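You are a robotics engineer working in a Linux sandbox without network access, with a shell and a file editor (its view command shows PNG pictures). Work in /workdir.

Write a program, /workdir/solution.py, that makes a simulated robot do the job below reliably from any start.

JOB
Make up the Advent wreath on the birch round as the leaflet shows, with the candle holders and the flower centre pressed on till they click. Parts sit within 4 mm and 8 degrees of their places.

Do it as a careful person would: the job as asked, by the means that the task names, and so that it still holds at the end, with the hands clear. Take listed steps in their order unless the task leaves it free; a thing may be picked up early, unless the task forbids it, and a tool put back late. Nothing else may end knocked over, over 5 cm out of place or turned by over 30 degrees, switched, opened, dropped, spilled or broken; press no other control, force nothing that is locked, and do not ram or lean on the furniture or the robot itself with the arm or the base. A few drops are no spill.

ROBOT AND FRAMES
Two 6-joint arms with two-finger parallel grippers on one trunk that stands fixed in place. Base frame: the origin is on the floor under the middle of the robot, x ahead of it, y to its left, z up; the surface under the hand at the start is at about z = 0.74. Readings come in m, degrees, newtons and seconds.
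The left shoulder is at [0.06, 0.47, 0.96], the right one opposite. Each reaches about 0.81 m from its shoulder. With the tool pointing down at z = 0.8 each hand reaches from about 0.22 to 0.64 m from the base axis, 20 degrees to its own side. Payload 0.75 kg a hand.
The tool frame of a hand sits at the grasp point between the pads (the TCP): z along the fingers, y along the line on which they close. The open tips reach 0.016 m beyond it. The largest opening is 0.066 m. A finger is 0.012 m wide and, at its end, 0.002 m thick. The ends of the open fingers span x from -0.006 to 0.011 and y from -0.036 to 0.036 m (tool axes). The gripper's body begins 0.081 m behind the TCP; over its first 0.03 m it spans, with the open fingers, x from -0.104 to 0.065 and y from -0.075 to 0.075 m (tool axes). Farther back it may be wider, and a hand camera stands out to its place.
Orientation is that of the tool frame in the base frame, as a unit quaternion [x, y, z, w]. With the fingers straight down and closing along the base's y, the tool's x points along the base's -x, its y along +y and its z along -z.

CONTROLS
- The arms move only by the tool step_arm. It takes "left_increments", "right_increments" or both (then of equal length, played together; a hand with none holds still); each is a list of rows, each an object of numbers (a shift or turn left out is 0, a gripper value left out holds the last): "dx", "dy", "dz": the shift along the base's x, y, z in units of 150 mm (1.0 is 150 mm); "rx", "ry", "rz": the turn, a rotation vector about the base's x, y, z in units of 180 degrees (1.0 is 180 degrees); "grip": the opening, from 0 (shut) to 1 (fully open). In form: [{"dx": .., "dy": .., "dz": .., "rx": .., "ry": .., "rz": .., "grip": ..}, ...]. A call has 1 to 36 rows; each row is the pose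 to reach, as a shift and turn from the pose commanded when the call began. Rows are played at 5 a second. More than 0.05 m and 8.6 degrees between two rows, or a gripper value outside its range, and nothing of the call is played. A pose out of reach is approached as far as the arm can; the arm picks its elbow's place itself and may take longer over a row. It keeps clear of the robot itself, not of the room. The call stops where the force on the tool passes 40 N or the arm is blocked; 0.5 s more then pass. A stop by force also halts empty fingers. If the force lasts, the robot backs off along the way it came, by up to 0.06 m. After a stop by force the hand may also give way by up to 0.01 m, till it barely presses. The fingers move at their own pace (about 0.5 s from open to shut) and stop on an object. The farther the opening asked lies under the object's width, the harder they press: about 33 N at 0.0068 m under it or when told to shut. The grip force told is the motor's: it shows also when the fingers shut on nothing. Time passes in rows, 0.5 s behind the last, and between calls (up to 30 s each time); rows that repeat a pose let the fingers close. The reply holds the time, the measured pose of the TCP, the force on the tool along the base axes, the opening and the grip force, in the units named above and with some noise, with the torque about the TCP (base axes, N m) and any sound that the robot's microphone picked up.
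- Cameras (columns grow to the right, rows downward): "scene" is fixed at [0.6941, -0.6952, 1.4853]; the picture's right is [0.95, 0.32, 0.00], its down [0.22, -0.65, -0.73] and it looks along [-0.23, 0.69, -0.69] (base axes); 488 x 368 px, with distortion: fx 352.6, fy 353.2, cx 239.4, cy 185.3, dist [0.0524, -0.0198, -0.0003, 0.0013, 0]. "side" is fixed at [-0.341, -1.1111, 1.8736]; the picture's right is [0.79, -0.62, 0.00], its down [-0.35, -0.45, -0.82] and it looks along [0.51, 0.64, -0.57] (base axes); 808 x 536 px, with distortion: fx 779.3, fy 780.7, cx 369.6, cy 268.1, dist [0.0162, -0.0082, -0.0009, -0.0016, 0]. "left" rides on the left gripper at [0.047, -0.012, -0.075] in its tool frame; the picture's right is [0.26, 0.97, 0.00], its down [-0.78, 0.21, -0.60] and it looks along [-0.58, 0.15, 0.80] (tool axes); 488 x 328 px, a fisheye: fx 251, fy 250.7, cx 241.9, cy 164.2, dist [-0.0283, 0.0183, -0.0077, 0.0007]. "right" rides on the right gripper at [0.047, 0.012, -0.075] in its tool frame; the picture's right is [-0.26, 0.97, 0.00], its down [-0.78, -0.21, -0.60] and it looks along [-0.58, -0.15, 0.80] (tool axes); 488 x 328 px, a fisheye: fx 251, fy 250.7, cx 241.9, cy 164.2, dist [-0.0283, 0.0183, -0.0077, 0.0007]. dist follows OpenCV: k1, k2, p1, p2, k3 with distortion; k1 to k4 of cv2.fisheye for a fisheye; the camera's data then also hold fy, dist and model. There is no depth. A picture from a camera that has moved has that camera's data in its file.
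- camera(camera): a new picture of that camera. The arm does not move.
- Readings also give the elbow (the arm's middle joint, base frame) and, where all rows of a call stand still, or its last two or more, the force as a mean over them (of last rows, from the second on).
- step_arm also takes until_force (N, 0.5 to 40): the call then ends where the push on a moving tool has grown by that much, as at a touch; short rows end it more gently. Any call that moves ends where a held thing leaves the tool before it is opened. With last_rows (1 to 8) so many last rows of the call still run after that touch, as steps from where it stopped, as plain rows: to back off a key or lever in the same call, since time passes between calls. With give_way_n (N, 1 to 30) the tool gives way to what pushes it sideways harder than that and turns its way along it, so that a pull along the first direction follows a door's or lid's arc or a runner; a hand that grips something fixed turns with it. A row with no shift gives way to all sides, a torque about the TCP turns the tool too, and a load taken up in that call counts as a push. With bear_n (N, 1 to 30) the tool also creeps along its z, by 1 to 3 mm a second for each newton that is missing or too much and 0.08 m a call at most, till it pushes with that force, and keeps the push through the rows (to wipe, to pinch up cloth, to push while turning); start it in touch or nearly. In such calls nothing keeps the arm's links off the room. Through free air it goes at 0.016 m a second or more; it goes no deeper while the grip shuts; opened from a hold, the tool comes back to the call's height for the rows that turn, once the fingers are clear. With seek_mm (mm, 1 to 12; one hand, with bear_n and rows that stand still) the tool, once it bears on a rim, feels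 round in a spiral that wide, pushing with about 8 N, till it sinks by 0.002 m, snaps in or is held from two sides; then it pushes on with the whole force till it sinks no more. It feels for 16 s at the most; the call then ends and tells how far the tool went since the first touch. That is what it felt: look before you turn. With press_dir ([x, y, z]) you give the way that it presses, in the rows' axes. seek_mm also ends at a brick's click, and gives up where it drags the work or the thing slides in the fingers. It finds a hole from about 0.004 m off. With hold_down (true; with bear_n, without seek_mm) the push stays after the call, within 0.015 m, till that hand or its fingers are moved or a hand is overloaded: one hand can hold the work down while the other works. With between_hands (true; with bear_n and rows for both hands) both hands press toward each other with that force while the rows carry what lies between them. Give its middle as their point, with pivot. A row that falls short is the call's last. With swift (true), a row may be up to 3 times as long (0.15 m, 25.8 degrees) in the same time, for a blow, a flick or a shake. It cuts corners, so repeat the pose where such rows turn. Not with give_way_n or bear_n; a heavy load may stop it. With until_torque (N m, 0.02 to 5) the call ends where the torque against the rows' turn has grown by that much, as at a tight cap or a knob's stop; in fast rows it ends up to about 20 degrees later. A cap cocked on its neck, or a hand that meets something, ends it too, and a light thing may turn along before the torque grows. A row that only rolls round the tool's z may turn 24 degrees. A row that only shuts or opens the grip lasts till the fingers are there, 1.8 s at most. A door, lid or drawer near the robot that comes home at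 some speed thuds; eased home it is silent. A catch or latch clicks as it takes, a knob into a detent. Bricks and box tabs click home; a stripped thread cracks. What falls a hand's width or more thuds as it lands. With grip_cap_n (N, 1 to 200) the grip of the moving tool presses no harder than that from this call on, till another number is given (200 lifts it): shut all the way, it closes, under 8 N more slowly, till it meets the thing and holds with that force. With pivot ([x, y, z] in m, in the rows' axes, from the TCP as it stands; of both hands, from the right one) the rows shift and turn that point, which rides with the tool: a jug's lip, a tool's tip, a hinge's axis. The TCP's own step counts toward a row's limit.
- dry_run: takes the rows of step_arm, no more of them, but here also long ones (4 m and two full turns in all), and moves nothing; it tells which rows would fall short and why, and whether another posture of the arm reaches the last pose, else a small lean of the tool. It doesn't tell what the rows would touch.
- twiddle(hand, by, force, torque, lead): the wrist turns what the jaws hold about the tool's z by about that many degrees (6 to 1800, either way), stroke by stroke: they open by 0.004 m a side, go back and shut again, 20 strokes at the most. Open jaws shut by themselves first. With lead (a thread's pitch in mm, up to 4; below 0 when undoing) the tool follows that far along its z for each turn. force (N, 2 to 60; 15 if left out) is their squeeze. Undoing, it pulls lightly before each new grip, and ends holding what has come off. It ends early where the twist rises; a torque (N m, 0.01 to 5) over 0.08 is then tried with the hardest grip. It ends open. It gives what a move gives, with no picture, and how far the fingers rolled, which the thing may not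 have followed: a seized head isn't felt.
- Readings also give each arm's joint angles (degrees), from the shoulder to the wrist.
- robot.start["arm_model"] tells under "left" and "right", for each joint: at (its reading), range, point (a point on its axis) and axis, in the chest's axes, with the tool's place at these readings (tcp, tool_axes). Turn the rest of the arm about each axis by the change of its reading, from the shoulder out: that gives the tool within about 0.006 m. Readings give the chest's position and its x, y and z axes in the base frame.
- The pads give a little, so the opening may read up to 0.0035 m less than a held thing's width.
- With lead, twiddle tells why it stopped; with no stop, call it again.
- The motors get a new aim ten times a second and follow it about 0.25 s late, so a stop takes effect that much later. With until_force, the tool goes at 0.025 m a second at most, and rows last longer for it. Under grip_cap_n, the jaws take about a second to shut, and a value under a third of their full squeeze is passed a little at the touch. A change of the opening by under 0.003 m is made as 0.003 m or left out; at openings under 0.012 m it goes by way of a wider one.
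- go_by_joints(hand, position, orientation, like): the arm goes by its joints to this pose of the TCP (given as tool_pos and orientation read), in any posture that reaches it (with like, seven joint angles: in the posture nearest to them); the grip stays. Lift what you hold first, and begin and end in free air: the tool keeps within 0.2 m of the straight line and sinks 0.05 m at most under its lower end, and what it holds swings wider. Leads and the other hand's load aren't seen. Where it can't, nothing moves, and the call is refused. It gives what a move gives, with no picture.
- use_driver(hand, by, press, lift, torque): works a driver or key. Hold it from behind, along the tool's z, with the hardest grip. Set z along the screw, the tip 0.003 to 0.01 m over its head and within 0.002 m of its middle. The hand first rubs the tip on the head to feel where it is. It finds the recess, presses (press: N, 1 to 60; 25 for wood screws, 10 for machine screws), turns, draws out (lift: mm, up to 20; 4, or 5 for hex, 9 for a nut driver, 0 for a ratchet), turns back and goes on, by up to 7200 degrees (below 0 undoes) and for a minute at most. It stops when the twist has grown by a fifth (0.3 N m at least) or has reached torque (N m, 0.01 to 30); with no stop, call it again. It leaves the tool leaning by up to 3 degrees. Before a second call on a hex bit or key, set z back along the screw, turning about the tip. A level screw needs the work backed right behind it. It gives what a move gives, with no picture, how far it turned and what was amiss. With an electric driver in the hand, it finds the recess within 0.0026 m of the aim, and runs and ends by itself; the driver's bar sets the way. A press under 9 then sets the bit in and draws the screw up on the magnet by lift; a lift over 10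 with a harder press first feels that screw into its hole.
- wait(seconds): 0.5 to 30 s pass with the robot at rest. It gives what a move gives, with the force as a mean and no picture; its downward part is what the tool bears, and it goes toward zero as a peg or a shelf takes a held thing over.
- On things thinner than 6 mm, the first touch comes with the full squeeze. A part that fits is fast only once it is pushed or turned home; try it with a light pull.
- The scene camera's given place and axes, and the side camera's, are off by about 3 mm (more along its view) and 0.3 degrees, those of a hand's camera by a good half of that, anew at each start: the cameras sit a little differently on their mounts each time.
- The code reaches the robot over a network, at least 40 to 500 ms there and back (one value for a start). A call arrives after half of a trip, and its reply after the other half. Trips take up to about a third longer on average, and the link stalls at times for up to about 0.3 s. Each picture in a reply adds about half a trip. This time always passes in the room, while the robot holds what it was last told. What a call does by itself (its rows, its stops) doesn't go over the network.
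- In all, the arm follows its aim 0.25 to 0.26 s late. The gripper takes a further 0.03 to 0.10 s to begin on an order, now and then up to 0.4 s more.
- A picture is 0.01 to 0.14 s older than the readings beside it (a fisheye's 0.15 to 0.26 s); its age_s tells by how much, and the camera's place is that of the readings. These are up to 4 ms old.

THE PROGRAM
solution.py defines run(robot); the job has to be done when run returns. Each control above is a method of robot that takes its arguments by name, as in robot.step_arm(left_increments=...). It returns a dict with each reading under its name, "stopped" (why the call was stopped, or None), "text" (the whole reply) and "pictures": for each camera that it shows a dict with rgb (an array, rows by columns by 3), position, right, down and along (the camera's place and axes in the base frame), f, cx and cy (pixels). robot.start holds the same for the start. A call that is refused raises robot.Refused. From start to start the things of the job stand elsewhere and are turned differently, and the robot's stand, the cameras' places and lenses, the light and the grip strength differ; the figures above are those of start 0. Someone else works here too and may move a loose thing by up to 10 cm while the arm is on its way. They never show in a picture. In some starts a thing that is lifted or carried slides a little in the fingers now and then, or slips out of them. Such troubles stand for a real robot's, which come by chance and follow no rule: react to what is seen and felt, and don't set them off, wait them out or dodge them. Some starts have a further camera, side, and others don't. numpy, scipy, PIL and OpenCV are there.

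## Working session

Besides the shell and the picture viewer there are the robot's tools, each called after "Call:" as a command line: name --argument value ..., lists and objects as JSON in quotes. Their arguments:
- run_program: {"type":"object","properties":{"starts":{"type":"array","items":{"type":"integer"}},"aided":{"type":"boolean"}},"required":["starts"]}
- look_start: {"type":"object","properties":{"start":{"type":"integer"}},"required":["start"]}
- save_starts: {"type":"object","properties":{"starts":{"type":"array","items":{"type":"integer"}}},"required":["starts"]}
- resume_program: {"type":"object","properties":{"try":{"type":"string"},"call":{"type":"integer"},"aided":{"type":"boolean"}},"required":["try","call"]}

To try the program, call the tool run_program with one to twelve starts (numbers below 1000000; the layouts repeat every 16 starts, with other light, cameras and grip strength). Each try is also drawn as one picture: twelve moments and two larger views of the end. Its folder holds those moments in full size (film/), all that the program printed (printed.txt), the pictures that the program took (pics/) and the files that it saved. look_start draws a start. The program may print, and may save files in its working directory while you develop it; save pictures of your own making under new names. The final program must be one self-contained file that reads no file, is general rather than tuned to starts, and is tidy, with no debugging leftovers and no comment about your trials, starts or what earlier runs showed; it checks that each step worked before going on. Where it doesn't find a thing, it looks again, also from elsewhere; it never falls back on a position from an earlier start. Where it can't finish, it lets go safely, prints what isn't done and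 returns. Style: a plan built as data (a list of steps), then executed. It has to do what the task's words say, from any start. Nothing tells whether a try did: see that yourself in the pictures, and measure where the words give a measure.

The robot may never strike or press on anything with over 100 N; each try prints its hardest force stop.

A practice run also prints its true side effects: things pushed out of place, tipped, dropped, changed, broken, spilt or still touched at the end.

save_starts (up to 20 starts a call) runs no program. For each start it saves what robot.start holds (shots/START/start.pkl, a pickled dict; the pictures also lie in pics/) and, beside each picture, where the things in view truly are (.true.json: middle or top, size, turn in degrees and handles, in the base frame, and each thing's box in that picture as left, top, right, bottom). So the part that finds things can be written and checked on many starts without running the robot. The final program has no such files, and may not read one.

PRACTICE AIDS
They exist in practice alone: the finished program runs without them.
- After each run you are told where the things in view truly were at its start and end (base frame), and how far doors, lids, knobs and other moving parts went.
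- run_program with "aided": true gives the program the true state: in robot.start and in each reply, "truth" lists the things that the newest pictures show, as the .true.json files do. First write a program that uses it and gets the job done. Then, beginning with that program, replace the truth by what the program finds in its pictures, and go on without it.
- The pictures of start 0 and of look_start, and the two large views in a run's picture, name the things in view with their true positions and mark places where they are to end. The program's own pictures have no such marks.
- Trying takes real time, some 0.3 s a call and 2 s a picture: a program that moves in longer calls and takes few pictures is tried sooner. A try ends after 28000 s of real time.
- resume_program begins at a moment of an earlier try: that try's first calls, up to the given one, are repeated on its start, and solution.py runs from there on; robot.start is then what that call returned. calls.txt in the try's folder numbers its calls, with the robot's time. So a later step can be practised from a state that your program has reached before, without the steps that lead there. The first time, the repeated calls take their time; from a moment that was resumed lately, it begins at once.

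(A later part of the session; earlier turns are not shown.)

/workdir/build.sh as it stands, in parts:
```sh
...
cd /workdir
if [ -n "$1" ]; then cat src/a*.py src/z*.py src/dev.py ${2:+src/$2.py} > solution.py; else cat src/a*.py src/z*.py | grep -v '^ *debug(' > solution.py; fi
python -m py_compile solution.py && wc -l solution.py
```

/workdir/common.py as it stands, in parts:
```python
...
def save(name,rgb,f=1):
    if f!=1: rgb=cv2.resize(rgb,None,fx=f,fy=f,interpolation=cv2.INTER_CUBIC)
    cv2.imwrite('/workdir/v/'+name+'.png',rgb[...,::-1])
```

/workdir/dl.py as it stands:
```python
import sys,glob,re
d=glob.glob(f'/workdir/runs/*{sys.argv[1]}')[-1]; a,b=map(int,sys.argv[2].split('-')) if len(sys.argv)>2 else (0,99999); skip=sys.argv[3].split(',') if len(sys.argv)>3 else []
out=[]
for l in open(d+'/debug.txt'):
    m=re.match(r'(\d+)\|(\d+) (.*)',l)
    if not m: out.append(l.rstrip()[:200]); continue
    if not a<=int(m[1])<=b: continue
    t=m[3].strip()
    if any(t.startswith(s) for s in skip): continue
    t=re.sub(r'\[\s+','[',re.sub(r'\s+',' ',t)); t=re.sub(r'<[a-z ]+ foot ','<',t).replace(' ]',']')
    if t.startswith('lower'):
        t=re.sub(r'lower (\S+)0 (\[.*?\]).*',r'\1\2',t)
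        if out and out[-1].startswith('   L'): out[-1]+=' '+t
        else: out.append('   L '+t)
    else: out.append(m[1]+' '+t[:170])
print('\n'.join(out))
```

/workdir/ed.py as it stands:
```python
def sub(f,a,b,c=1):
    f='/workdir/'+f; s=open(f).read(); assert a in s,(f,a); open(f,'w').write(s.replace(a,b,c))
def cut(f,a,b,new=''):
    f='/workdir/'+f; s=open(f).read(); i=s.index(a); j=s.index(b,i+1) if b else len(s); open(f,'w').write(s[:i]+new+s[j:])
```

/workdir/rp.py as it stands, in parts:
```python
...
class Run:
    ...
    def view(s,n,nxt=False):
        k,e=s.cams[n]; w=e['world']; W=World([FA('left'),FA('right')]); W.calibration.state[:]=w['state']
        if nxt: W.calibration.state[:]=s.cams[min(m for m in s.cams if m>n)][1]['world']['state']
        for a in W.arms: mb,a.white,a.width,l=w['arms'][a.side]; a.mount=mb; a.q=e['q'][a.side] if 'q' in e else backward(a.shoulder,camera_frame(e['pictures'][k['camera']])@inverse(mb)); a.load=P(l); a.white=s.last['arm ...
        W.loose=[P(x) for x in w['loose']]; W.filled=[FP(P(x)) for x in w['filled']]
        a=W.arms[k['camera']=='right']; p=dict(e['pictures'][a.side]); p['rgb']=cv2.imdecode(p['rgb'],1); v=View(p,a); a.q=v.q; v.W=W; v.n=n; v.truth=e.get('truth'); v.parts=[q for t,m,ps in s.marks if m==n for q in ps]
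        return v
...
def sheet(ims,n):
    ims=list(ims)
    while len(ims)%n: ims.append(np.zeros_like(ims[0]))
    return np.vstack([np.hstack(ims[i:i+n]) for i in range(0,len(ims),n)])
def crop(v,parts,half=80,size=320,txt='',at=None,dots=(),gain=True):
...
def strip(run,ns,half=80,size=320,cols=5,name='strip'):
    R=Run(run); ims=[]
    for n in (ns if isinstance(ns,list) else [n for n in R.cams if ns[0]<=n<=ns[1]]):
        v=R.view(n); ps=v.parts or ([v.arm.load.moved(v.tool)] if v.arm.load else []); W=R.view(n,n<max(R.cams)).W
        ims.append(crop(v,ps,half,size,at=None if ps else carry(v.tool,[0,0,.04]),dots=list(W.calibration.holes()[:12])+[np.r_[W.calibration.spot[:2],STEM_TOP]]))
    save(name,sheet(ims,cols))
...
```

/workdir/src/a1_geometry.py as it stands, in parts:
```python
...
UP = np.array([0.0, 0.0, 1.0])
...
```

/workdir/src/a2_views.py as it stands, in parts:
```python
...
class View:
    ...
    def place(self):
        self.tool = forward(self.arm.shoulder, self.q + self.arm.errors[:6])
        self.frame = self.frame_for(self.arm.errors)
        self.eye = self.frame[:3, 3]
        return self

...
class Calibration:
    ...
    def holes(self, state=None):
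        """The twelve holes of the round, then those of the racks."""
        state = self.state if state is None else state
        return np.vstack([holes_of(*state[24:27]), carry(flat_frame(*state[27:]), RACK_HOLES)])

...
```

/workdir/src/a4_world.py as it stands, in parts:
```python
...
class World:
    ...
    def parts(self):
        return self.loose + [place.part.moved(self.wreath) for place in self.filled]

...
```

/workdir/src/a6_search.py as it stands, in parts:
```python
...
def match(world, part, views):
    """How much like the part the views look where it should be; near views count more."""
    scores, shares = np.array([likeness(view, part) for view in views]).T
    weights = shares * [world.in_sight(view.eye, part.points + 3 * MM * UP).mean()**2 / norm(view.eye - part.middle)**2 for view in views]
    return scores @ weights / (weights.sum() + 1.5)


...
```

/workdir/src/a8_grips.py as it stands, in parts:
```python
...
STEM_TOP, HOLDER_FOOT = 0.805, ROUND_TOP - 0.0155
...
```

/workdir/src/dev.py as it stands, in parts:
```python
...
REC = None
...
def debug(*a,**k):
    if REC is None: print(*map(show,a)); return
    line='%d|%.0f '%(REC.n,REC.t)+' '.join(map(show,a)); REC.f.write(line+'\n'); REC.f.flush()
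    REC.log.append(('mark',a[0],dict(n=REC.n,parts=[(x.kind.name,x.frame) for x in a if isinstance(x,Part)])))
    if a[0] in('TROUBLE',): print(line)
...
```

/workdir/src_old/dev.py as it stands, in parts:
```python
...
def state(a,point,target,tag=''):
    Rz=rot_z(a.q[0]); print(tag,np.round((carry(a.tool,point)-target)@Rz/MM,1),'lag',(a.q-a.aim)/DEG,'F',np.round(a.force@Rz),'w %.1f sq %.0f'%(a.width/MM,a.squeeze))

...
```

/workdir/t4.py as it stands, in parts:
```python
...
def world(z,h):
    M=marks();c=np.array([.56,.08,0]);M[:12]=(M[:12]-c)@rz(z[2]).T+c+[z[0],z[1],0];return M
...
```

Call:
run_program --starts '[13,14]' --aided true

```text
start 13: the program ran to its end; ended at 862 s after 461 calls; force stops 1, the hardest at 46 N; side effects: none; picture: runs/013_start13/film.png
truly, at the start (base frame, m): red candle middle [0.455, -0.16, 0.8], turned -90.0 degrees; pine cone pick middle [0.507, 0.323, 0.775], turned -77.0 degrees; bauble pick middle [0.447, 0.408, 0.775], turned -121.0 degrees; red candle middle [0.525, -0.16, 0.8], turned -90.0 degrees; pine cone pick middle [0.365, 0.299, 0.767], turned -115.0 degrees; bauble pick middle [0.522, 0.4, 0.775], turned -164.0 degrees; red candle middle [0.595, -0.16, 0.8], turned -90.0 degrees; pine cone pick middle [0.595, 0.29, 0.779], turned -90.0 degrees; bauble pick middle [0.602, 0.426, 0.775], turned 176.0 degrees; red candle middle [0.665, -0.16, 0.8], turned -90.0 degrees; pine cone pick middle [0.665, 0.29, 0.779], turned -90.0 degrees; bauble pick middle [0.678, 0.407, 0.775], turned -50.0 degrees; green leaf whorl middle [0.691, -0.278, 0.754], turned -158.0 degrees; red petal whorl middle [0.475, -0.267, 0.754], turned -90.0 degrees; candle holder middle [0.382, 0.207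, 0.758], turned 33.0 degrees; candle holder middle [0.483, 0.252, 0.762], turned -68.0 degrees
truly, at the end (base frame, m): red candle middle [0.505, -0.471, 0.8], turned -87.0 degrees; pine cone pick middle [0.562, 0.021, 0.768], turned -103.0 degrees; bauble pick middle [0.446, 0.468, 0.753], turned -153.0 degrees; red candle middle [0.585, -0.472, 0.806], turned -91.0 degrees; pine cone pick middle [0.388, 0.001, 0.759], turned 131.0 degrees; bauble pick middle [0.525, 0.462, 0.753], turned -177.0 degrees; red candle middle [0.645, -0.46, 0.8], turned -86.0 degrees; pine cone pick middle [0.611, -0.011, 0.779], turned -86.0 degrees; bauble pick middle [0.598, 0.398, 0.753], turned 175.0 degrees; red candle middle [0.715, -0.454, 0.8], turned -86.0 degrees; pine cone pick middle [0.68, -0.005, 0.779], turned -86.0 degrees; bauble pick middle [0.68, 0.472, 0.753], turned -29.0 degrees; green leaf whorl middle [0.515, -0.252, 0.78], turned -108.0 degrees; red petal whorl middle [0.533, -0.576, 0.754], turned -86.0 degrees; candle holder middle [0.546, -0.001, 0.782], turned -54.0 degrees; candle holder middle [0.501, -0.058, 0.762], turned -67.0 degrees
173|305 TROUBLE lost sight of the flower centre
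178|329 TROUBLE lost sight of the candle holder
182|351 TROUBLE lost sight of the candle holder
187|372 TROUBLE lost sight of the candle holder
320|556 TROUBLE lost sight of the pine cone pick
324|577 TROUBLE lost sight of the pine cone pick
328|593 TROUBLE lost sight of the pine cone pick
435|759 TROUBLE no way to set the pine cone pick in as it is held
445|796 TROUBLE lost sight of the bauble pick
452|823 TROUBLE lost sight of the bauble pick
456|840 TROUBLE lost sight of the bauble pick
460|857 TROUBLE lost sight of the bauble pick
cpu 111 s, filled 2

start 14: the program ran to its end; ended at 1944 s after 1494 calls; force stops 1, the hardest at 44 N; side effects: none; picture: runs/013_start14/film.png
truly, at the start (base frame, m): red candle middle [0.455, -0.16, 0.8], turned -90.0 degrees; pine cone pick middle [0.455, 0.29, 0.779], turned -90.0 degrees; bauble pick middle [0.395, 0.436, 0.767], turned 107.0 degrees; red candle middle [0.525, -0.16, 0.8], turned -90.0 degrees; pine cone pick middle [0.526, 0.257, 0.775], turned 145.0 degrees; bauble pick middle [0.372, 0.288, 0.767], turned -74.0 degrees; red candle middle [0.595, -0.16, 0.8], turned -90.0 degrees; pine cone pick middle [0.689, 0.429, 0.775], turned 125.0 degrees; bauble pick middle [0.602, 0.331, 0.775], turned 174.0 degrees; red candle middle [0.665, -0.16, 0.8], turned -90.0 degrees; pine cone pick middle [0.714, 0.314, 0.775], turned -34.0 degrees; bauble pick middle [0.562, 0.424, 0.775], turned -76.0 degrees; green leaf whorl middle [0.658, -0.335, 0.754], turned 35.0 degrees; red petal whorl middle [0.488, -0.317, 0.754], turned 35.0 degrees; candle holder middle [0.386, 0.166, 0.758], turned 76.0 degrees; candle holder middle [0.359, 0.228, 0.758], turned 124.0 degrees
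truly, at the end (base frame, m): red candle middle [0.455, -0.159, 0.8], turned -90.0 degrees; pine cone pick middle [0.582, 0.033, 0.785], turned -166.0 degrees; bauble pick middle [0.395, 0.436, 0.767], turned 107.0 degrees; red candle middle [0.525, -0.159, 0.8], turned -94.0 degrees; pine cone pick middle [0.237, 0.196, 0.759], turned -132.0 degrees; bauble pick middle [0.372, 0.288, 0.767], turned -74.0 degrees; red candle middle [0.595, -0.159, 0.8], turned -94.0 degrees; pine cone pick middle [0.326, 0.059, 0.759], turned 43.0 degrees; bauble pick middle [0.512, -0.041, 0.785], turned 125.0 degrees; red candle middle [0.665, -0.159, 0.8], turned -90.0 degrees; pine cone pick middle [0.236, 0.302, 0.757], turned 74.0 degrees; bauble pick middle [0.581, 0.086, 0.785], turned -149.0 degrees; green leaf whorl middle [0.297, -0.099, 0.746], turned 63.0 degrees; red petal whorl middle [0.488, -0.317, 0.754], turned 35.0 degrees; candle holder middle [0.555, -0.013, 0.788], turned 58.0 degrees; candle holder middle [0.359, 0.228, 0.758], turned 124.0 degrees
351|463 TROUBLE the green leaf whorl won't go in
621|778 TROUBLE the candle holder won't go in
829|1004 TROUBLE the candle holder won't go in
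1069|1314 TROUBLE no way to set the pine cone pick in as it is held
1168|1446 TROUBLE no way to set the pine cone pick in as it is held
1258|1605 TROUBLE no free way
cpu 148 s, filled 4
```

```bash
cd /workdir; python dl.py 013_start13 88-176 close_in,pre-grasp,grip,inspect,holes,nudge,got | head -70; python dl.py 013_start14 100-150 close_in,pre-grasp,grip,inspect | head -90
```

```text
89 MOVE green leaf whorl None right 35.00 2.14
100 in hand [-0.2 -0.2 0. -0.7 -1.2 -0.3] 0.83 <[482.6 56. 814.5] tilt 1 az 64> off [-2.1 -0.2 9.5]
115 hover [-0.3 0.6 1.6]
116 peck [-0.5 0.5 1.4]
117 peck [-0.5 0.2 1.3]
118 peck [-0.5 0.1 1.2]
119 peck [-0.5 0.1 1.2]
120 peck [-0.4 0.2 1.2]
132 hover [0.6 -0.5 1.2]
133 peck [0.5 -0.4 1.2]
134 peck [0. -0.8 0.]
135 peck [0.1 -0.8 -0.1]
137 in hand [0.2 0.1 0.1 -0.2 0.4 -0.4] 0.82 <[484.5 56.5 806.3] tilt 1 az 64> off [-0.7 0.4 1.3]
137 blocked
150 hover [-0.3 0.1 1.8]
151 peck [-0.5 0.1 1.7]
152 peck [-0.6 0.1 1.6]
153 peck [-0.5 0.1 1.6]
154 peck [-0.6 0.1 1.4]
155 peck [-0.6 0.3 -1.6]
157 in hand [0.5 0. -0.3 -0.9 8.8 -2.8] 0.82 <[483.9 55.4 803.4] tilt 9 az 67> off [-1.5 -0.6 -1.6]
   L lower 816.43 [-0.3 1.2 0.3] [-0.1 0.8 0. -0.2 0.1 0.] lower 813.43 [-0.4 1. 0.7] [-0.1 0.5 0.1 -0.1 -0.1 -0.] lower 810.43 [-0.3 0.8 2.4] [-0.1 0.2 0.1 -0.2 0.3 0.1] lower 810.43 [-0.4 0.9 2.2] [-0.1 0.3 0.1 -0.2 0.2 0.] lower 810.43 [-0.3 0.8 2.] [-0.1 0.4 0. -0.2 0.2 0.]
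164 in hand [-0. -0. -0. -0.1 -0.2 -0.] 0.84 <[484. 55. 796.4] tilt 8 az 67> off [-1.4 -0.8 -8.6]
168 placed [-0.3 -0.5 1.2 0.1 -0.4 4.7] [np.float32(0.92), np.float32(0.78)] <[484.5 55.3 774.2] tilt 0 az 8>
173 TROUBLE lost sight of the flower centre
100 got [1.1 -0.7 -3.4] [-0.16, 0.36, -0.04, 0.32, -0.25, -0.69]
100 nudge [-1.6 1.5 -5.4] want [1.1 0.2 -3.8] exp [0.8 0.5 -3.7] [0.0, 0.41, 0.01, 0.02, -0.62, -0.0]
101 got [0.9 0.6 -3.6] [-0.01, 0.36, 0.15, 0.08, -0.82, 0.0]
101 hover [-0.1 0.3 2.2]
101 nudge [0.8 -0. 0.3] want [0.1 -0.3 -2.5] exp [-0.2 -0.2 -1.5] [0.0, 0.13, -0.01, 0.01, 0.0, -0.01]
102 got [-0.4 -0.2 -1.6] [0.01, 0.13, 0.01, 0.02, -0.0, 0.02]
102 peck [-0.6 0.1 0.6]
102 nudge [0.7 -0.3 0.6] want [0.6 -0.1 -2.5] exp [0. -0.1 -0.4] [-0.01, 0.04, -0.02, 0.01, 0.01, -0.03]
103 got [-0.1 -0. -0.2] [-0.01, 0.01, 0.01, 0.07, 0.0, -0.12]
103 peck [-0.7 0.1 0.4]
105 holes [[9], [5, 6, 2, 7, 1, 0]] 0.11 [483.8 55.4 0.]
105 in hand [0.1 0.1 -0.1 -0.1 0.1 0.] 0.75 <[482.7 55.4 805.8] tilt 1 az 0> off [-1. 0. 0.8]
105 blocked
105 nudge [-0.5 0.5 1.7] want [0. 0. 4.] exp [0. 0.1 0.2] [0.0, 0.0, -0.04, -0.01, 0.04, 0.01]
106 got [-0.1 -0.6 -0.6] [-0.04, 0.04, -0.02, 0.0, 0.15, -0.01]
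106 nudge [-0.4 -0.7 -4.2] want [1.1 0.5 1.8] exp [0.4 0.4 0.1] [0.0, 0.02, 0.01, 0.01, -0.22, -0.01]
107 got [0.5 0.7 0.4] [0.02, 0.02, -0.02, -0.01, -0.25, -0.02]
107 nudge [0.5 -0.1 2.2] want [0.6 -0.1 1.4] exp [0. -0. -0.] [-0.0, 0.0, -0.0, 0.0, 0.0, -0.0]
108 got [0. 0. -0.1] [-0.0, 0.01, 0.01, 0.01, -0.03, 0.04]
108 nudge [1. -1. 0.3] want [0.5 -0.2 1.5] exp [0.4 -0.3 0.] [-0.04, 0.0, -0.0, 0.03, 0.0, -0.12]
109 got [-0.1 -0.1 -0.] [-0.03, 0.0, -0.02, 0.13, 0.09, -0.09]
109 nudge [-0.9 0.3 -2.9] want [0.6 -0. 1.5] exp [0.1 0.1 -0.2] [-0.0, 0.01, 0.04, 0.02, -0.1, -0.06]
110 got [-0. 0.1 -0.1] [-0.01, -0.01, 0.07, 0.09, -0.1, -0.09]
110 nudge [0.6 -0.3 2.1] want [0.7 -0.1 1.6] exp [0.1 -0.1 -0.] [-0.01, 0.0, 0.0, 0.0, 0.0, -0.01]
111 got [-0. 0. -0.1] [0.0, 0.01, -0.0, -0.01, -0.01, -0.02]
111 nudge [0.8 -0.2 0.7] want [0.7 -0.1 1.7] exp [0.3 -0.2 -0.] [-0.03, 0.0, -0.01, 0.0, 0.01, -0.02]
112 got [-0.1 -0.1 -0.1] [-0.01, -0.0, 0.02, 0.06, 0.01, -0.02]
112 nudge [0.7 -1. 0.1] want [0.8 -0.1 1.8] exp [0.7 -0.6 0.] [-0.08, 0.0, -0.0, 0.03, 0.0, -0.15]
113 got [0.2 -0.5 -0.3] [-0.05, 0.02, -0.02, 0.02, 0.1, -0.11]
113 nudge [-2. 0.9 -3.2] want [0.6 0.5 2.1] exp [0.2 0.1 -0.2] [0.0, 0.0, 0.07, 0.01, -0.18, -0.0]
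114 got [-0.2 -0.3 -1.2] [0.01, 0.01, 0.24, -0.0, -0.26, 0.04]
114 nudge [1.4 2.9 7.6] want [0.8 0.7 3.4] exp [0.6 0.7 3.5] [0.0, 0.04, -0.87, -0.25, 1.0, 0.27]
115 got [1. 0.5 4.1] [-0.01, 0.07, -1.09, -0.41, 1.28, 0.38]
115 nudge [0.3 -1.5 -0.5] want [-0.2 0.3 -0.7] exp [-0. 0. 0.] [-0.0, 0.0, 0.0, 0.02, -0.0, -0.0]
116 got [-0. 0.1 -0.1] [0.01, 0.01, -0.01, 0.0, -0.01, 0.0]
116 hover [0.2 -0.2 2.6]
116 nudge [0.8 0.5 -1.6] want [-0.2 0.2 -2.5] exp [-0.2 -0.2 -1.3] [-0.0, 0.11, -0.0, 0.01, -0.0, -0.01]
117 got [-0.1 -0.3 -1.5] [-0.01, 0.13, -0.01, 0.01, -0.02, -0.01]
117 peck [0.1 -0.5 1.2]
117 nudge [-1.2 -1.9 -5.8] want [-0.1 0.5 -2.5] exp [0.3 0.3 -2.3] [-0.01, 0.0, 0.63, 0.27, -1.06, -0.38]
118 got [1. 1.5 -0.3] [-0.0, 0.04, 0.25, 0.29, -0.94, -0.29]
118 peck [1.1 1. 0.8]
118 nudge [1.3 0.8 4.5] want [-1.1 -1. 1.2] exp [-0.8 -1. -0.8] [-0.02, 0.0, 0.0, -0.01, 0.4, -0.0]
119 got [-0.1 -0.1 0.] [-0.02, -0.0, -0.01, 0.09, 0.07, -0.02]
119 nudge [0.2 0.3 0.9] want [-1. -0.9 1.1] exp [-0.6 -0.8 -0.6] [-0.01, 0.0, -0.02, -0.05, 0.33, 0.0]
120 got [-1. -0.8 -0.8] [0.02, 0.02, -0.03, -0.06, 0.4, 0.03]
120 nudge [-1.5 0.1 -0.4] want [0. -0.1 2.] exp [0. -0. -0.] [0.0, 0.0, 0.0, -0.02, -0.0, 0.0]
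121 got [-0. -0.1 -0.1] [-0.0, 0.01, -0.03, -0.01, 0.06, 0.03]
121 nudge [0.2 0. -0.6] want [0.1 -0.1 2.1] exp [0. -0. 0.] [-0.0, 0.0, 0.0, -0.01, -0.01, 0.0]
122 got [-0.1 -0. -0.2] [0.01, 0.01, 0.01, 0.0, -0.0, 0.0]
122 nudge [-0.7 0.3 -0.2] want [0.2 -0.1 2.2] exp [0. -0. -0.] [0.0, 0.0, 0.01, -0.02, -0.02, 0.01]
123 got [-0. -0. 0.1] [0.0, -0.03, 0.05, -0.0, -0.05, -0.0]
123 nudge [1.2 0.2 1.] want [0.2 -0.1 2.2] exp [0.1 -0. 0.] [-0.0, 0.01, -0.02, -0.02, 0.01, 0.0]
124 got [-0.2 -0.1 -0.3] [0.0, -0.01, 0.06, 0.01, -0.03, -0.03]
124 nudge [0.2 0.9 5.6] want [0.3 0.1 2.5] exp [0.3 0.1 2.4] [0.0, 0.0, -0.57, -0.24, 0.78, 0.27]
125 got [-0.5 -0.3 0.8] [0.02, 0.04, -0.38, -0.21, 0.7, 0.3]
125 nudge [-0.3 0.7 -0.7] want [0.8 0.4 1.7] exp [0.7 0.6 1.3] [0.0, 0.0, -0.21, -0.08, 0.04, 0.1]
126 got [0.4 0.1 0.9] [0.01, 0.04, -0.29, -0.21, 0.29, 0.07]
126 nudge [-0.8 -0.5 -2.1] want [0.3 0.3 0.7] exp [0.3 0.3 0.3] [0.0, 0.0, 0.0, 0.0, -0.14, -0.0]
127 got [0.1 0.2 0.] [0.01, 0.02, -0.02, 0.0, -0.07, 0.0]
127 hover [-0.2 -0.1 1.3]
127 nudge [0.9 0.7 -4.1] want [0.2 0.1 -2.5] exp [0.1 0. -2.4] [0.0, 0.23, -0.0, 0.02, -0.2, -0.01]
128 got [1.1 0.6 0.3] [-0.01, 0.02, 0.02, -0.02, -0.39, 0.01]
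128 peck [0.8 0.5 1.6]
128 nudge [0.7 -0.8 5.8] want [-0.8 -0.5 0.4] exp [-0.6 -0.5 -0.3] [-0.0, 0.0, -0.04, 0.01, 0.28, -0.0]
129 got [-1. -0.6 -0.5] [0.01, 0.02, -0.07, 0.02, 0.42, -0.01]
129 hover [-0.2 -0.1 1.1]
129 nudge [-0.9 0.4 0.1] want [0.2 0.1 -2.5] exp [-0. 0. -0.] [0.0, 0.0, -0.0, -0.01, 0.0, 0.02]
130 got [0.1 0.1 0.1] [0.0, 0.0, -0.01, -0.01, -0.03, -0.0]
130 peck [-0.1 0.1 1.2]
130 nudge [0.2 0.3 -2.9] want [0.1 -0.1 -2.5] exp [-0.1 -0. -0.3] [0.0, 0.02, -0.0, 0.0, -0.0, 0.0]
131 got [0.1 0.1 0.1] [-0.0, 0.01, -0.03, 0.0, -0.02, 0.0]
131 peck [0.1 0.2 1.4]
131 nudge [0.2 0.1 -1.8] want [-0.1 -0.2 -2.5] exp [-0.1 -0.1 -1.4] [0.0, 0.13, -0.0, 0.01, -0.04, -0.0]
132 got [0.5 0.5 0.1] [-0.0, 0.06, -0.06, -0.01, -0.17, 0.02]
132 peck [0.6 0.7 1.4]
134 holes [[9], [5, 6, 2, 7, 1, 0]] 0.14 [484. 55.7 -0.]
134 in hand [0.3 0. -0.3 0.1 4.7 0.1] 0.75 <[484. 55.4 806.6] tilt 6 az -0> off [-0. -0.3 1.6]
134 blocked
134 nudge [0.8 1. 11.6] want [0. 0. 4.] exp [-0.1 0.1 3.6] [0.0, 0.0, -0.91, -0.24, 1.36, 0.4]
135 got [-0.3 -0.5 1.7] [-0.0, 0.12, -0.82, -0.29, 1.29, 0.42]
140 holes [[9], [5, 6, 2, 7, 1, 0]] 0.10 [484. 55.3 -0.]
140 in hand [0. -0.1 0.1 0.2 1.1 -0.2] 0.82 <[482.7 53. 811.7] tilt 2 az -0> off [-1.3 -2.2 6.7]
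140 nudge [-2. -0.5 -24.8] want [1.3 2.2 -4.7] exp [1.6 2.3 -3.] [-0.0, 0.01, 1.51, 1.75, -3.32, -2.02]
141 got [1.5 2.8 -2.] [0.02, -0.02, 1.37, 1.78, -3.17, -1.93]
141 nudge [-0.8 0. 3.5] want [-0.4 -0.3 -2.8] exp [-0.4 -0.4 -0.8] [0.0, 0.0, 0.12, -0.0, 0.0, 0.0]
142 got [-0.4 -0.7 -0.7] [-0.0, -0.05, 0.15, -0.11, 0.05, -0.01]
142 nudge [-0.6 1.6 -0.5] want [-0. 0.5 -2.1] exp [-0.2 0.1 -0.] [0.02, 0.0, 0.0, -0.04, 0.0, 0.15]
143 got [-0.5 0. -0.2] [0.04, -0.02, 0.06, -0.07, -0.0, 0.22]
143 nudge [-0.6 -1.4 -5.3] want [0.4 0.5 -1.9] exp [0.1 0.1 -1.] [0.0, 0.01, 0.33, 0.32, -0.6, -0.29]
```

View /workdir/runs/013_start13/film.png

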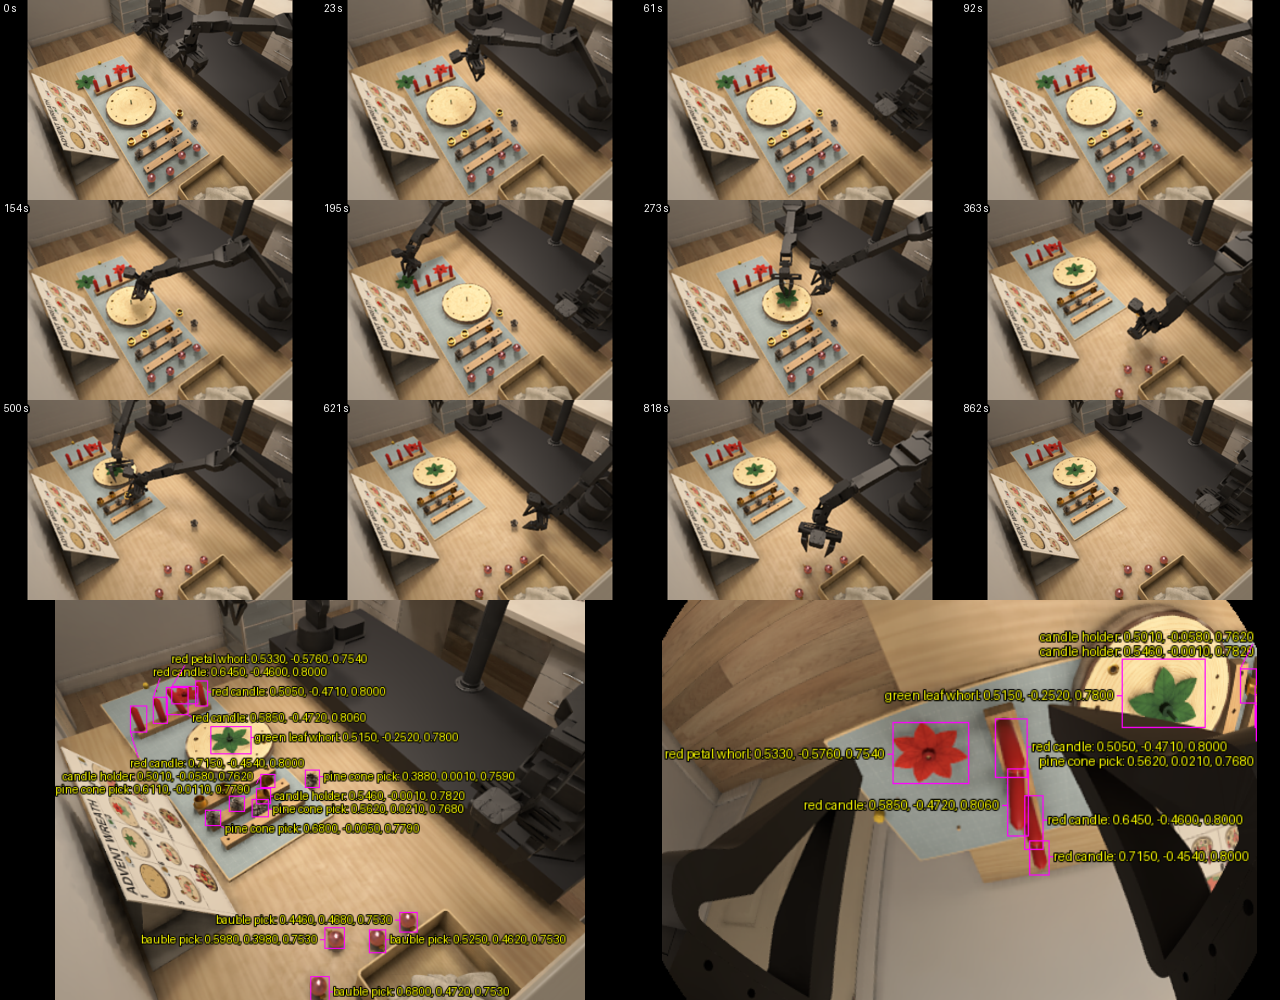

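```bash
cd /workdir; grep -h stock runs/01[23]_start1[34]/debug.txt | sed 's/> </>\n</g' | grep -E "stock|candle foot|centre|whorl"; cat > t55.py <<'E'
from rp import *
ims=[]
for run in ('013_start13','013_start14'):
    R=Run(run); n=[m for k,m,p in R.marks if k=='holes'][0]; v=R.view(n,True); top=np.r_[v.W.calibration.spot[:2],.8064]
    ims.append(crop(v,[],25,360,at=top-.008*UP,dots=[top]))
    for n in [m for k,m,p in R.marks if k=='in hand'][1:3]:
        v=R.view(n,True); p=v.parts[0]; top=np.r_[v.W.calibration.spot[:2],.8064]
        if len(ims)%4==1: ims.append(crop(R.view(n-1,True),[p],45,360,at=top+.005*UP,dots=[top]))
        ims.append(crop(v,[p],30,360,at=top+.005*UP,dots=[top]))
save('a',sheet(ims,4))
E
python t55.py
```

```text
69|128 stock <green leaf whorl foot [ 692.6 -279.   751.4] tilt 1 az 22>
<red petal whorl foot [ 477.9 -265.4  750.7] tilt 1 az 13>
<red candle foot [ 670.6 -158.8  755.3] tilt 4 az -143>
<red candle foot [ 427.5 -273.5  792.4] tilt 115 az -10>
<red candle foot [ 499.2 -228.8  750.3] tilt 73 az -140>
<red candle foot [ 457.7 -160.4  754.6] tilt 0 az 132>
<flower centre foot [ 561.6 -388.7  750.8] tilt 0 az -69>
69|123 stock <green leaf whorl foot [ 659.2 -336.7  746.9] tilt 0 az 35>
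<red petal whorl foot [ 487.7 -320.5  747.8] tilt 1 az -17>
<red candle foot [ 478.3 -360.4  781.6] tilt 111 az 81>
<red candle foot [ 668.8 -160.7  749.8] tilt 1 az -141>
<red candle foot [ 457.2 -161.6  752.1] tilt 0 az 56>
<red candle foot [ 431.2 -309.8  789.4] tilt 111 az 4>
<flower centre foot [ 709.8 -228.   747. ] tilt 0 az -94>
69|128 stock <green leaf whorl foot [ 693.  -278.8  750.7] tilt 0 az 22>
<red petal whorl foot [ 477.8 -265.2  751. ] tilt 1 az 13>
<red candle foot [ 671.  -157.9  755.2] tilt 4 az -143>
<red candle foot [ 432.  -254.1  768.8] tilt 102 az -2>
<red candle foot [ 449.  -287.4  789.5] tilt 118 az 25>
<red candle foot [ 413.9 -247.1  808.5] tilt 113 az -4>
<flower centre foot [ 562.1 -388.7  749.1] tilt 0 az -93>
69|123 stock <green leaf whorl foot [ 659.6 -336.2  746.8] tilt 0 az -25>
<red petal whorl foot [ 487.8 -320.3  747.9] tilt 1 az -17>
<red candle foot [ 442.6 -306.9  784.6] tilt 115 az 5>
<red candle foot [ 669.2 -160.   749.8] tilt 1 az -152>
<red candle foot [ 457.1 -160.7  751.9] tilt 0 az -58>
<red candle foot [ 441.5 -328.8  765.7] tilt 101 az -2>
<flower centre foot [ 710.4 -227.3  746.3] tilt 0 az -84>
```

View /workdir/v/a.png

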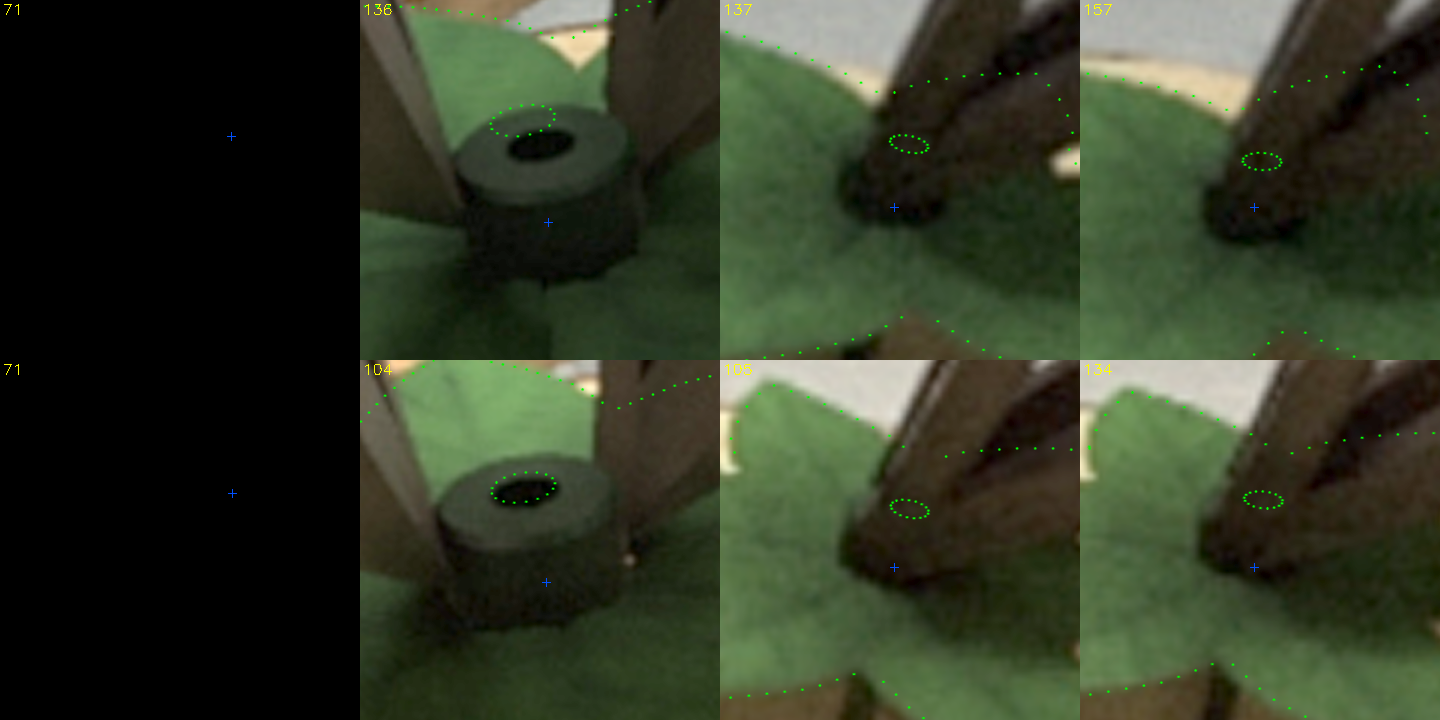

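```bash
cd /workdir; cat > dl2.py <<'E'
import sys,glob,re
d=glob.glob(f'/workdir/runs/*{sys.argv[1]}')[-1]; a,b=map(int,sys.argv[2].split('-')) if len(sys.argv)>2 else (0,99999); keep=sys.argv[3].split(',') if len(sys.argv)>3 else ['MOVE','TROUBLE','placed','clicked','in hand','#','press']
out=''
for l in open(d+'/debug.txt'):
    m=re.match(r'(\d+)\|(\d+) (.*)',l)
    if not m or not a<=int(m[1])<=b: continue
    t=m[3].strip()
    if not any(t.startswith(s) for s in keep): continue
    t=re.sub(r'\[\s+','[',re.sub(r'\s+',' ',t)); t=re.sub(r'<[a-z ]+ foot ','<',t).replace(' ]',']').replace('np.float32','')
    if t.startswith('in hand'):
        k=re.match(r'in hand \[.*?\] (\S+) <.*tilt (\d+).*off (.*)',t); out+=' %s:%s t%s'%(m[1],k[3],k[2])
    elif t.startswith(('peck','hover','lower')): out+=' '+t[0]+re.search(r'\[.*?\]',t)[0]
    else: out+='\n'+m[1]+' '+t[:150]
print(out)
E
python dl2.py 013_start14 100-1500; python dl2.py 013_start13 188-320
```

```text
 105:[-1. 0. 0.8] t1 134:[-0. -0.3 1.6] t6 140:[-1.3 -2.2 6.7] t2 183:[-0.1 -0.1 0.8] t1 204:[-0.7 -0.3 0.3] t1 250:[0.4 -1.2 1.1] t1 296:[0.2 0.3 0.9] t1 341:[-0.5 0. 0.1] t1 350:[-0.2 0.2 0.6] t1
351 TROUBLE the green leaf whorl won't go in
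377 MOVE candle holder 9 left 35.00 4.73 388:[-3.9 1. 6.2] t8 391:[-3.2 1.6 3.8] t1 412:[-0.4 0.1 0.2] t1 450:[-0.2 0.7 2.2] t1 466:[1.7 -0.2 -0.2] t2 482:[-1.9 1.3 -1.2] t2 514:[3. -1.3 0.4] t1 566:[0.4 -0.2 0.5] t1 582:[-1.3 0.5 -0.2] t2 620:[1.5 -0.8 2.9] t0
621 TROUBLE the candle holder won't go in
630 MOVE candle holder 9 left 35.00 4.98 641:[-5.2 1.4 7.1] t9 644:[-2.8 1.3 3.6] t1 658:[-1.6 1.3 -1.1] t1 672:[-1.2 0.6 -0.3] t1 688:[-0.9 0.3 -0.4] t1 709:[1.1 -0.8 2.2] t1 733:[-0.6 -0.1 2.2] t1 783:[-1.3 -1.1 4.] t0 812:[-0.9 0.7 -0.4] t1 828:[-1.2 0.8 -0.9] t1
829 TROUBLE the candle holder won't go in
838 MOVE candle holder 9 left 35.00 7.79 851:[-5.9 1.9 7.] t15 856:[-0.6 2.2 4.3] t3 859:[-3.2 3.3 3.6] t2 901:[-1. 0.1 6.9] t3 917:[-1. 2.5 -1.4] t3 922:[-0.7 2.4 -2.7] t4
923 press 4 [-0.3 0.4 -0.6] [4.7 -5.3 9.4] [0.7 -0.6 -0.8] [-0. -0.2 -0.9 -0.8 -0.4 0.4] 925:[-0.7 3.2 -3.1] t5
926 press 8 [-0.9 1.2 -1.4] [8.4 -7. 13.6] [1.3 -1. -1.3] [-0.1 -1. -1.1 -1.3 -0.8 0.4] 928:[-1.1 4.3 -3.1] t7
929 press 12 [-1.4 2.4 -1.8] [4.9 -6.2 16.7] [2.1 -1.5 -1.9] [-0.1 -1.8 -1.5 -1.3 -0.9 0.] 931:[-0.8 2.7 -4.2] t6
932 press 16 [-2.4 3.4 -2.4] [12.9 -12.8 21.2] [2.8 -2.2 -2.7] [-0.1 -2.6 -1.6 -2. -1.3 0.8] 934:[-0.2 1.2 -4.7] t8
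935 press 20 [-2.8 4.6 -2.8] [9.2 -10.8 25.8] [3.6 -2.5 -3.2] [-0.2 -3.4 -2. -1.8 -1.4 0.1] 937:[0.1 1. -4.7] t11
938 press 25 [-3.2 5. -2.8] [11.3 -12.1 31.5] [4.3 -3. -3.8] [-0.3 -4.3 -2.5 -2.6 -1.9 0.1] 940:[0.1 1.1 -4.6] t11
941 # stopped in row 4 (left hand): the force on the tool passed its limit at 44 N (the readings are from after the stop); the commanded pose is now the m
942 clicked False
946 placed [-3. 0.3 11.1 -2.4 -7.3 0.2] [(0.81), (0.63)] <[558.6 -16.7 768.8] tilt 8 az 162>
959 MOVE pine cone pick 10 left 40.00 2.24 976:[1.7 -2.7 27.9] t4 979:[2.7 1.2 15.8] t2 998:[0.9 1.8 -0.1] t3 1014:[-0.6 0.5 -0.4] t2 1037:[-0.7 0.6 -0.6] t2 1068:[9.3 -8.8 4.7] t23
1069 TROUBLE no way to set the pine cone pick in as it is held
1080 MOVE pine cone pick 10 left 40.00 2.18 1100:[0.7 -2.8 28.4] t0 1151:[-1. 1. -0.2] t1 1167:[6.6 -6.3 -0.6] t18
1168 TROUBLE no way to set the pine cone pick in as it is held
1181 MOVE pine cone pick 10 left 40.00 2.69 1201:[2.9 -2.6 27.1] t2 1223:[0.1 0.1 -1.4] t2 1230:[4. -2.4 -7.5] t10
1234 placed [0.6 0.2 -2. 0.2 -0.6 -0.] [(0.74), (0.52)] <[584.5 32.6 756.] tilt 1 az -163>
1241 MOVE pine cone pick 7 left 30.00 1.96
1258 TROUBLE no free way
1268 MOVE bauble pick 8 left 40.00 1.89 1288:[1.8 -5.7 26.6] t4 1291:[3.8 -2.8 30.7] t1 1310:[-0.3 0.7 -1.5] t2 1317:[8. -4.1 -11.6] t16
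1321 placed [0.3 0.3 -0.8 0.4 0.6 -0.3] [(0.97), (1.11)] <[511.7 -42.1 757.2] tilt 1 az -31>
1336 MOVE bauble pick 11 left 30.00 1.57 1356:[-1. -6.4 29.1] t4 1359:[4.7 -2.8 31.6] t1 1395:[-0.1 -0. -0.] t1 1449:[0. -0.6 4.2] t0 1465:[-0.6 0.6 -0.8] t1 1481:[-0.1 -0.3 -2.9] t1 1488:[-0.9 0.4 -14.5] t1
1492 placed [0. -0.4 -1.1 0.3 -1.1 0.] [(0.95), (0.93)] <[583.6 85.5 756.9] tilt 1 az -163>

191 MOVE candle holder 9 left 35.00 5.29 203:[-2.5 5.3 6.1] t10 206:[-3.2 2.2 2.9] t1 262:[-0.6 -0.3 3.4] t1 286:[-2.2 -0.2 -1.9] t1 291:[0.3 0.5 -2.6] t1
292 press 4 [-1.4 2.4 -3.8] [3.2 -0.7 8.5] [0.3 0.8 0.3] [0.1 -0.2 -0.5 0.2 -0.6 0.2] 294:[-0.1 2.9 -6.7] t4
295 press 8 [-1.6 2.7 -3.8] [3. -1.7 14.7] [0.2 0.9 0.7] [0.1 -1.2 -0.8 0.7 -0.9 -0.2] 297:[-0.4 3.5 -6.7] t3
298 press 12 [-2.3 3.2 -4.] [6.9 -6.3 17.9] [0. 1.4 1.] [0.1 -1.9 -1.2 0.6 -1.5 -0.2] 300:[-1.1 3.7 -6.8] t3
301 press 16 [-3.3 4.1 -4.3] [9.1 -8.5 23.5] [0.3 1.7 1.1] [0.1 -2.7 -1.5 0.8 -2. -0.] 303:[-0.9 2.7 -6.5] t5
304 press 20 [-5.1 5.5 -4.4] [9. -7.3 29.] [0.4 2.5 1.7] [0.1 -3.5 -1.8 1. -2. -0.4] 306:[-0.1 2.4 -6.2] t12
307 press 25 [-7.3 6.9 -5.3] [4.4 -3.7 36.9] [0.6 3.4 1.9] [0.1 -4.4 -2.2 0.5 -2.1 0.1] 309:[0.5 2.2 -4.9] t23
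310 # stopped in row 3 (left hand): the force on the tool passed its limit at 46 N (the readings are from after the stop); the commanded pose is now the m
311 clicked False
315 placed [0.3 2.1 1.3 0.8 -2.3 0.] [(0.28), (-0.56)] <[563.3 -9.6 758.8] tilt 2 az -161>
320 TROUBLE lost sight of the pine cone pick
```

```bash
cd /workdir; cat > st.py <<'E'
from rp import *
R=Run(sys.argv[1]); ims=[]; ns=list(map(int,sys.argv[2].split(','))); h=int(sys.argv[3]) if len(sys.argv)>3 else 40
for n in ns:
    side=R.view(n,True); p=R.view(n).parts[0]; own=[m for m in (n-1,n+1,n-2) if m in R.cams][0]
    vs=[R.view(own),R.view(n)]; st=R.cams[min(m for m in R.cams if m>n)][1]['world']['state']
    for k,(nm,a,e) in enumerate(R.L):
        if nm=='mark' and a=='in hand' and e['n']==n and 'state' in e: st=e['state']
    vs.sort(key=lambda v:v.arm.load is None)
    for v,hh in zip(vs,(h,h*.6)):
        v.W.calibration.state[:]=st; v.place()
        ims.append(crop(v,[p],hh,300,at=p.foot+p.axis*.004,dots=list(v.W.calibration.holes()[:12])+[np.r_[v.W.calibration.spot[:2],STEM_TOP]]))
save('a',sheet(ims[::2]+ims[1::2],len(ns)))
E
python - <<'E'
from ed import *
sub('src/dev.py',"dict(n=REC.n,parts=","dict(n=REC.n,state=REC.world.calibration.state.copy(),parts=")
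E
python st.py 013_start14 412,482,658,917,922; python dl2.py 013_start14 385-490 holes;  python dl2.py 013_start14 850-925 holes
```

```text
388 holes [[8, 11, 10], [8, 6, 5, 3]] 0.11 [484.3 56.5 0.]
391 holes [[8, 10, 11], [8, 6, 5, 3]] 0.20 [483.9 56.5 0.1]
412 holes [[8, 10, 11], [6, 5, 3]] 0.17 [483.7 56.4 0.1]
450 holes [[8, 10, 11], [8, 6, 5, 3]] 0.31 [483.8 55.9 0.2]
466 holes [[8, 10, 11], [8, 6, 5, 3]] 0.34 [484.4 55.4 0.2]
482 holes [[8, 10, 11], [8, 6, 5, 3]] 0.12 [484.6 55.5 0.2]

851 holes [[8, 10], [8, 3]] 0.05 [485.3 54.2 0.8]
856 holes [[7, 8, 10], [8]] 0.07 [485.2 54.7 0.8]
859 holes [[7, 10, 8], [8]] 0.67 [485.3 55.2 1.1]
901 holes [[7, 10, 8], [8]] 0.36 [485.4 54.6 0.9]
917 holes [[7, 10, 8], [8]] 0.23 [485.2 54.6 1.]
922 holes [[7, 10, 8], [8]] 0.11 [485.6 54. 1.]
925 holes [[7, 10, 8], [8]] 0.20 [485.6 54.5 1.]
```

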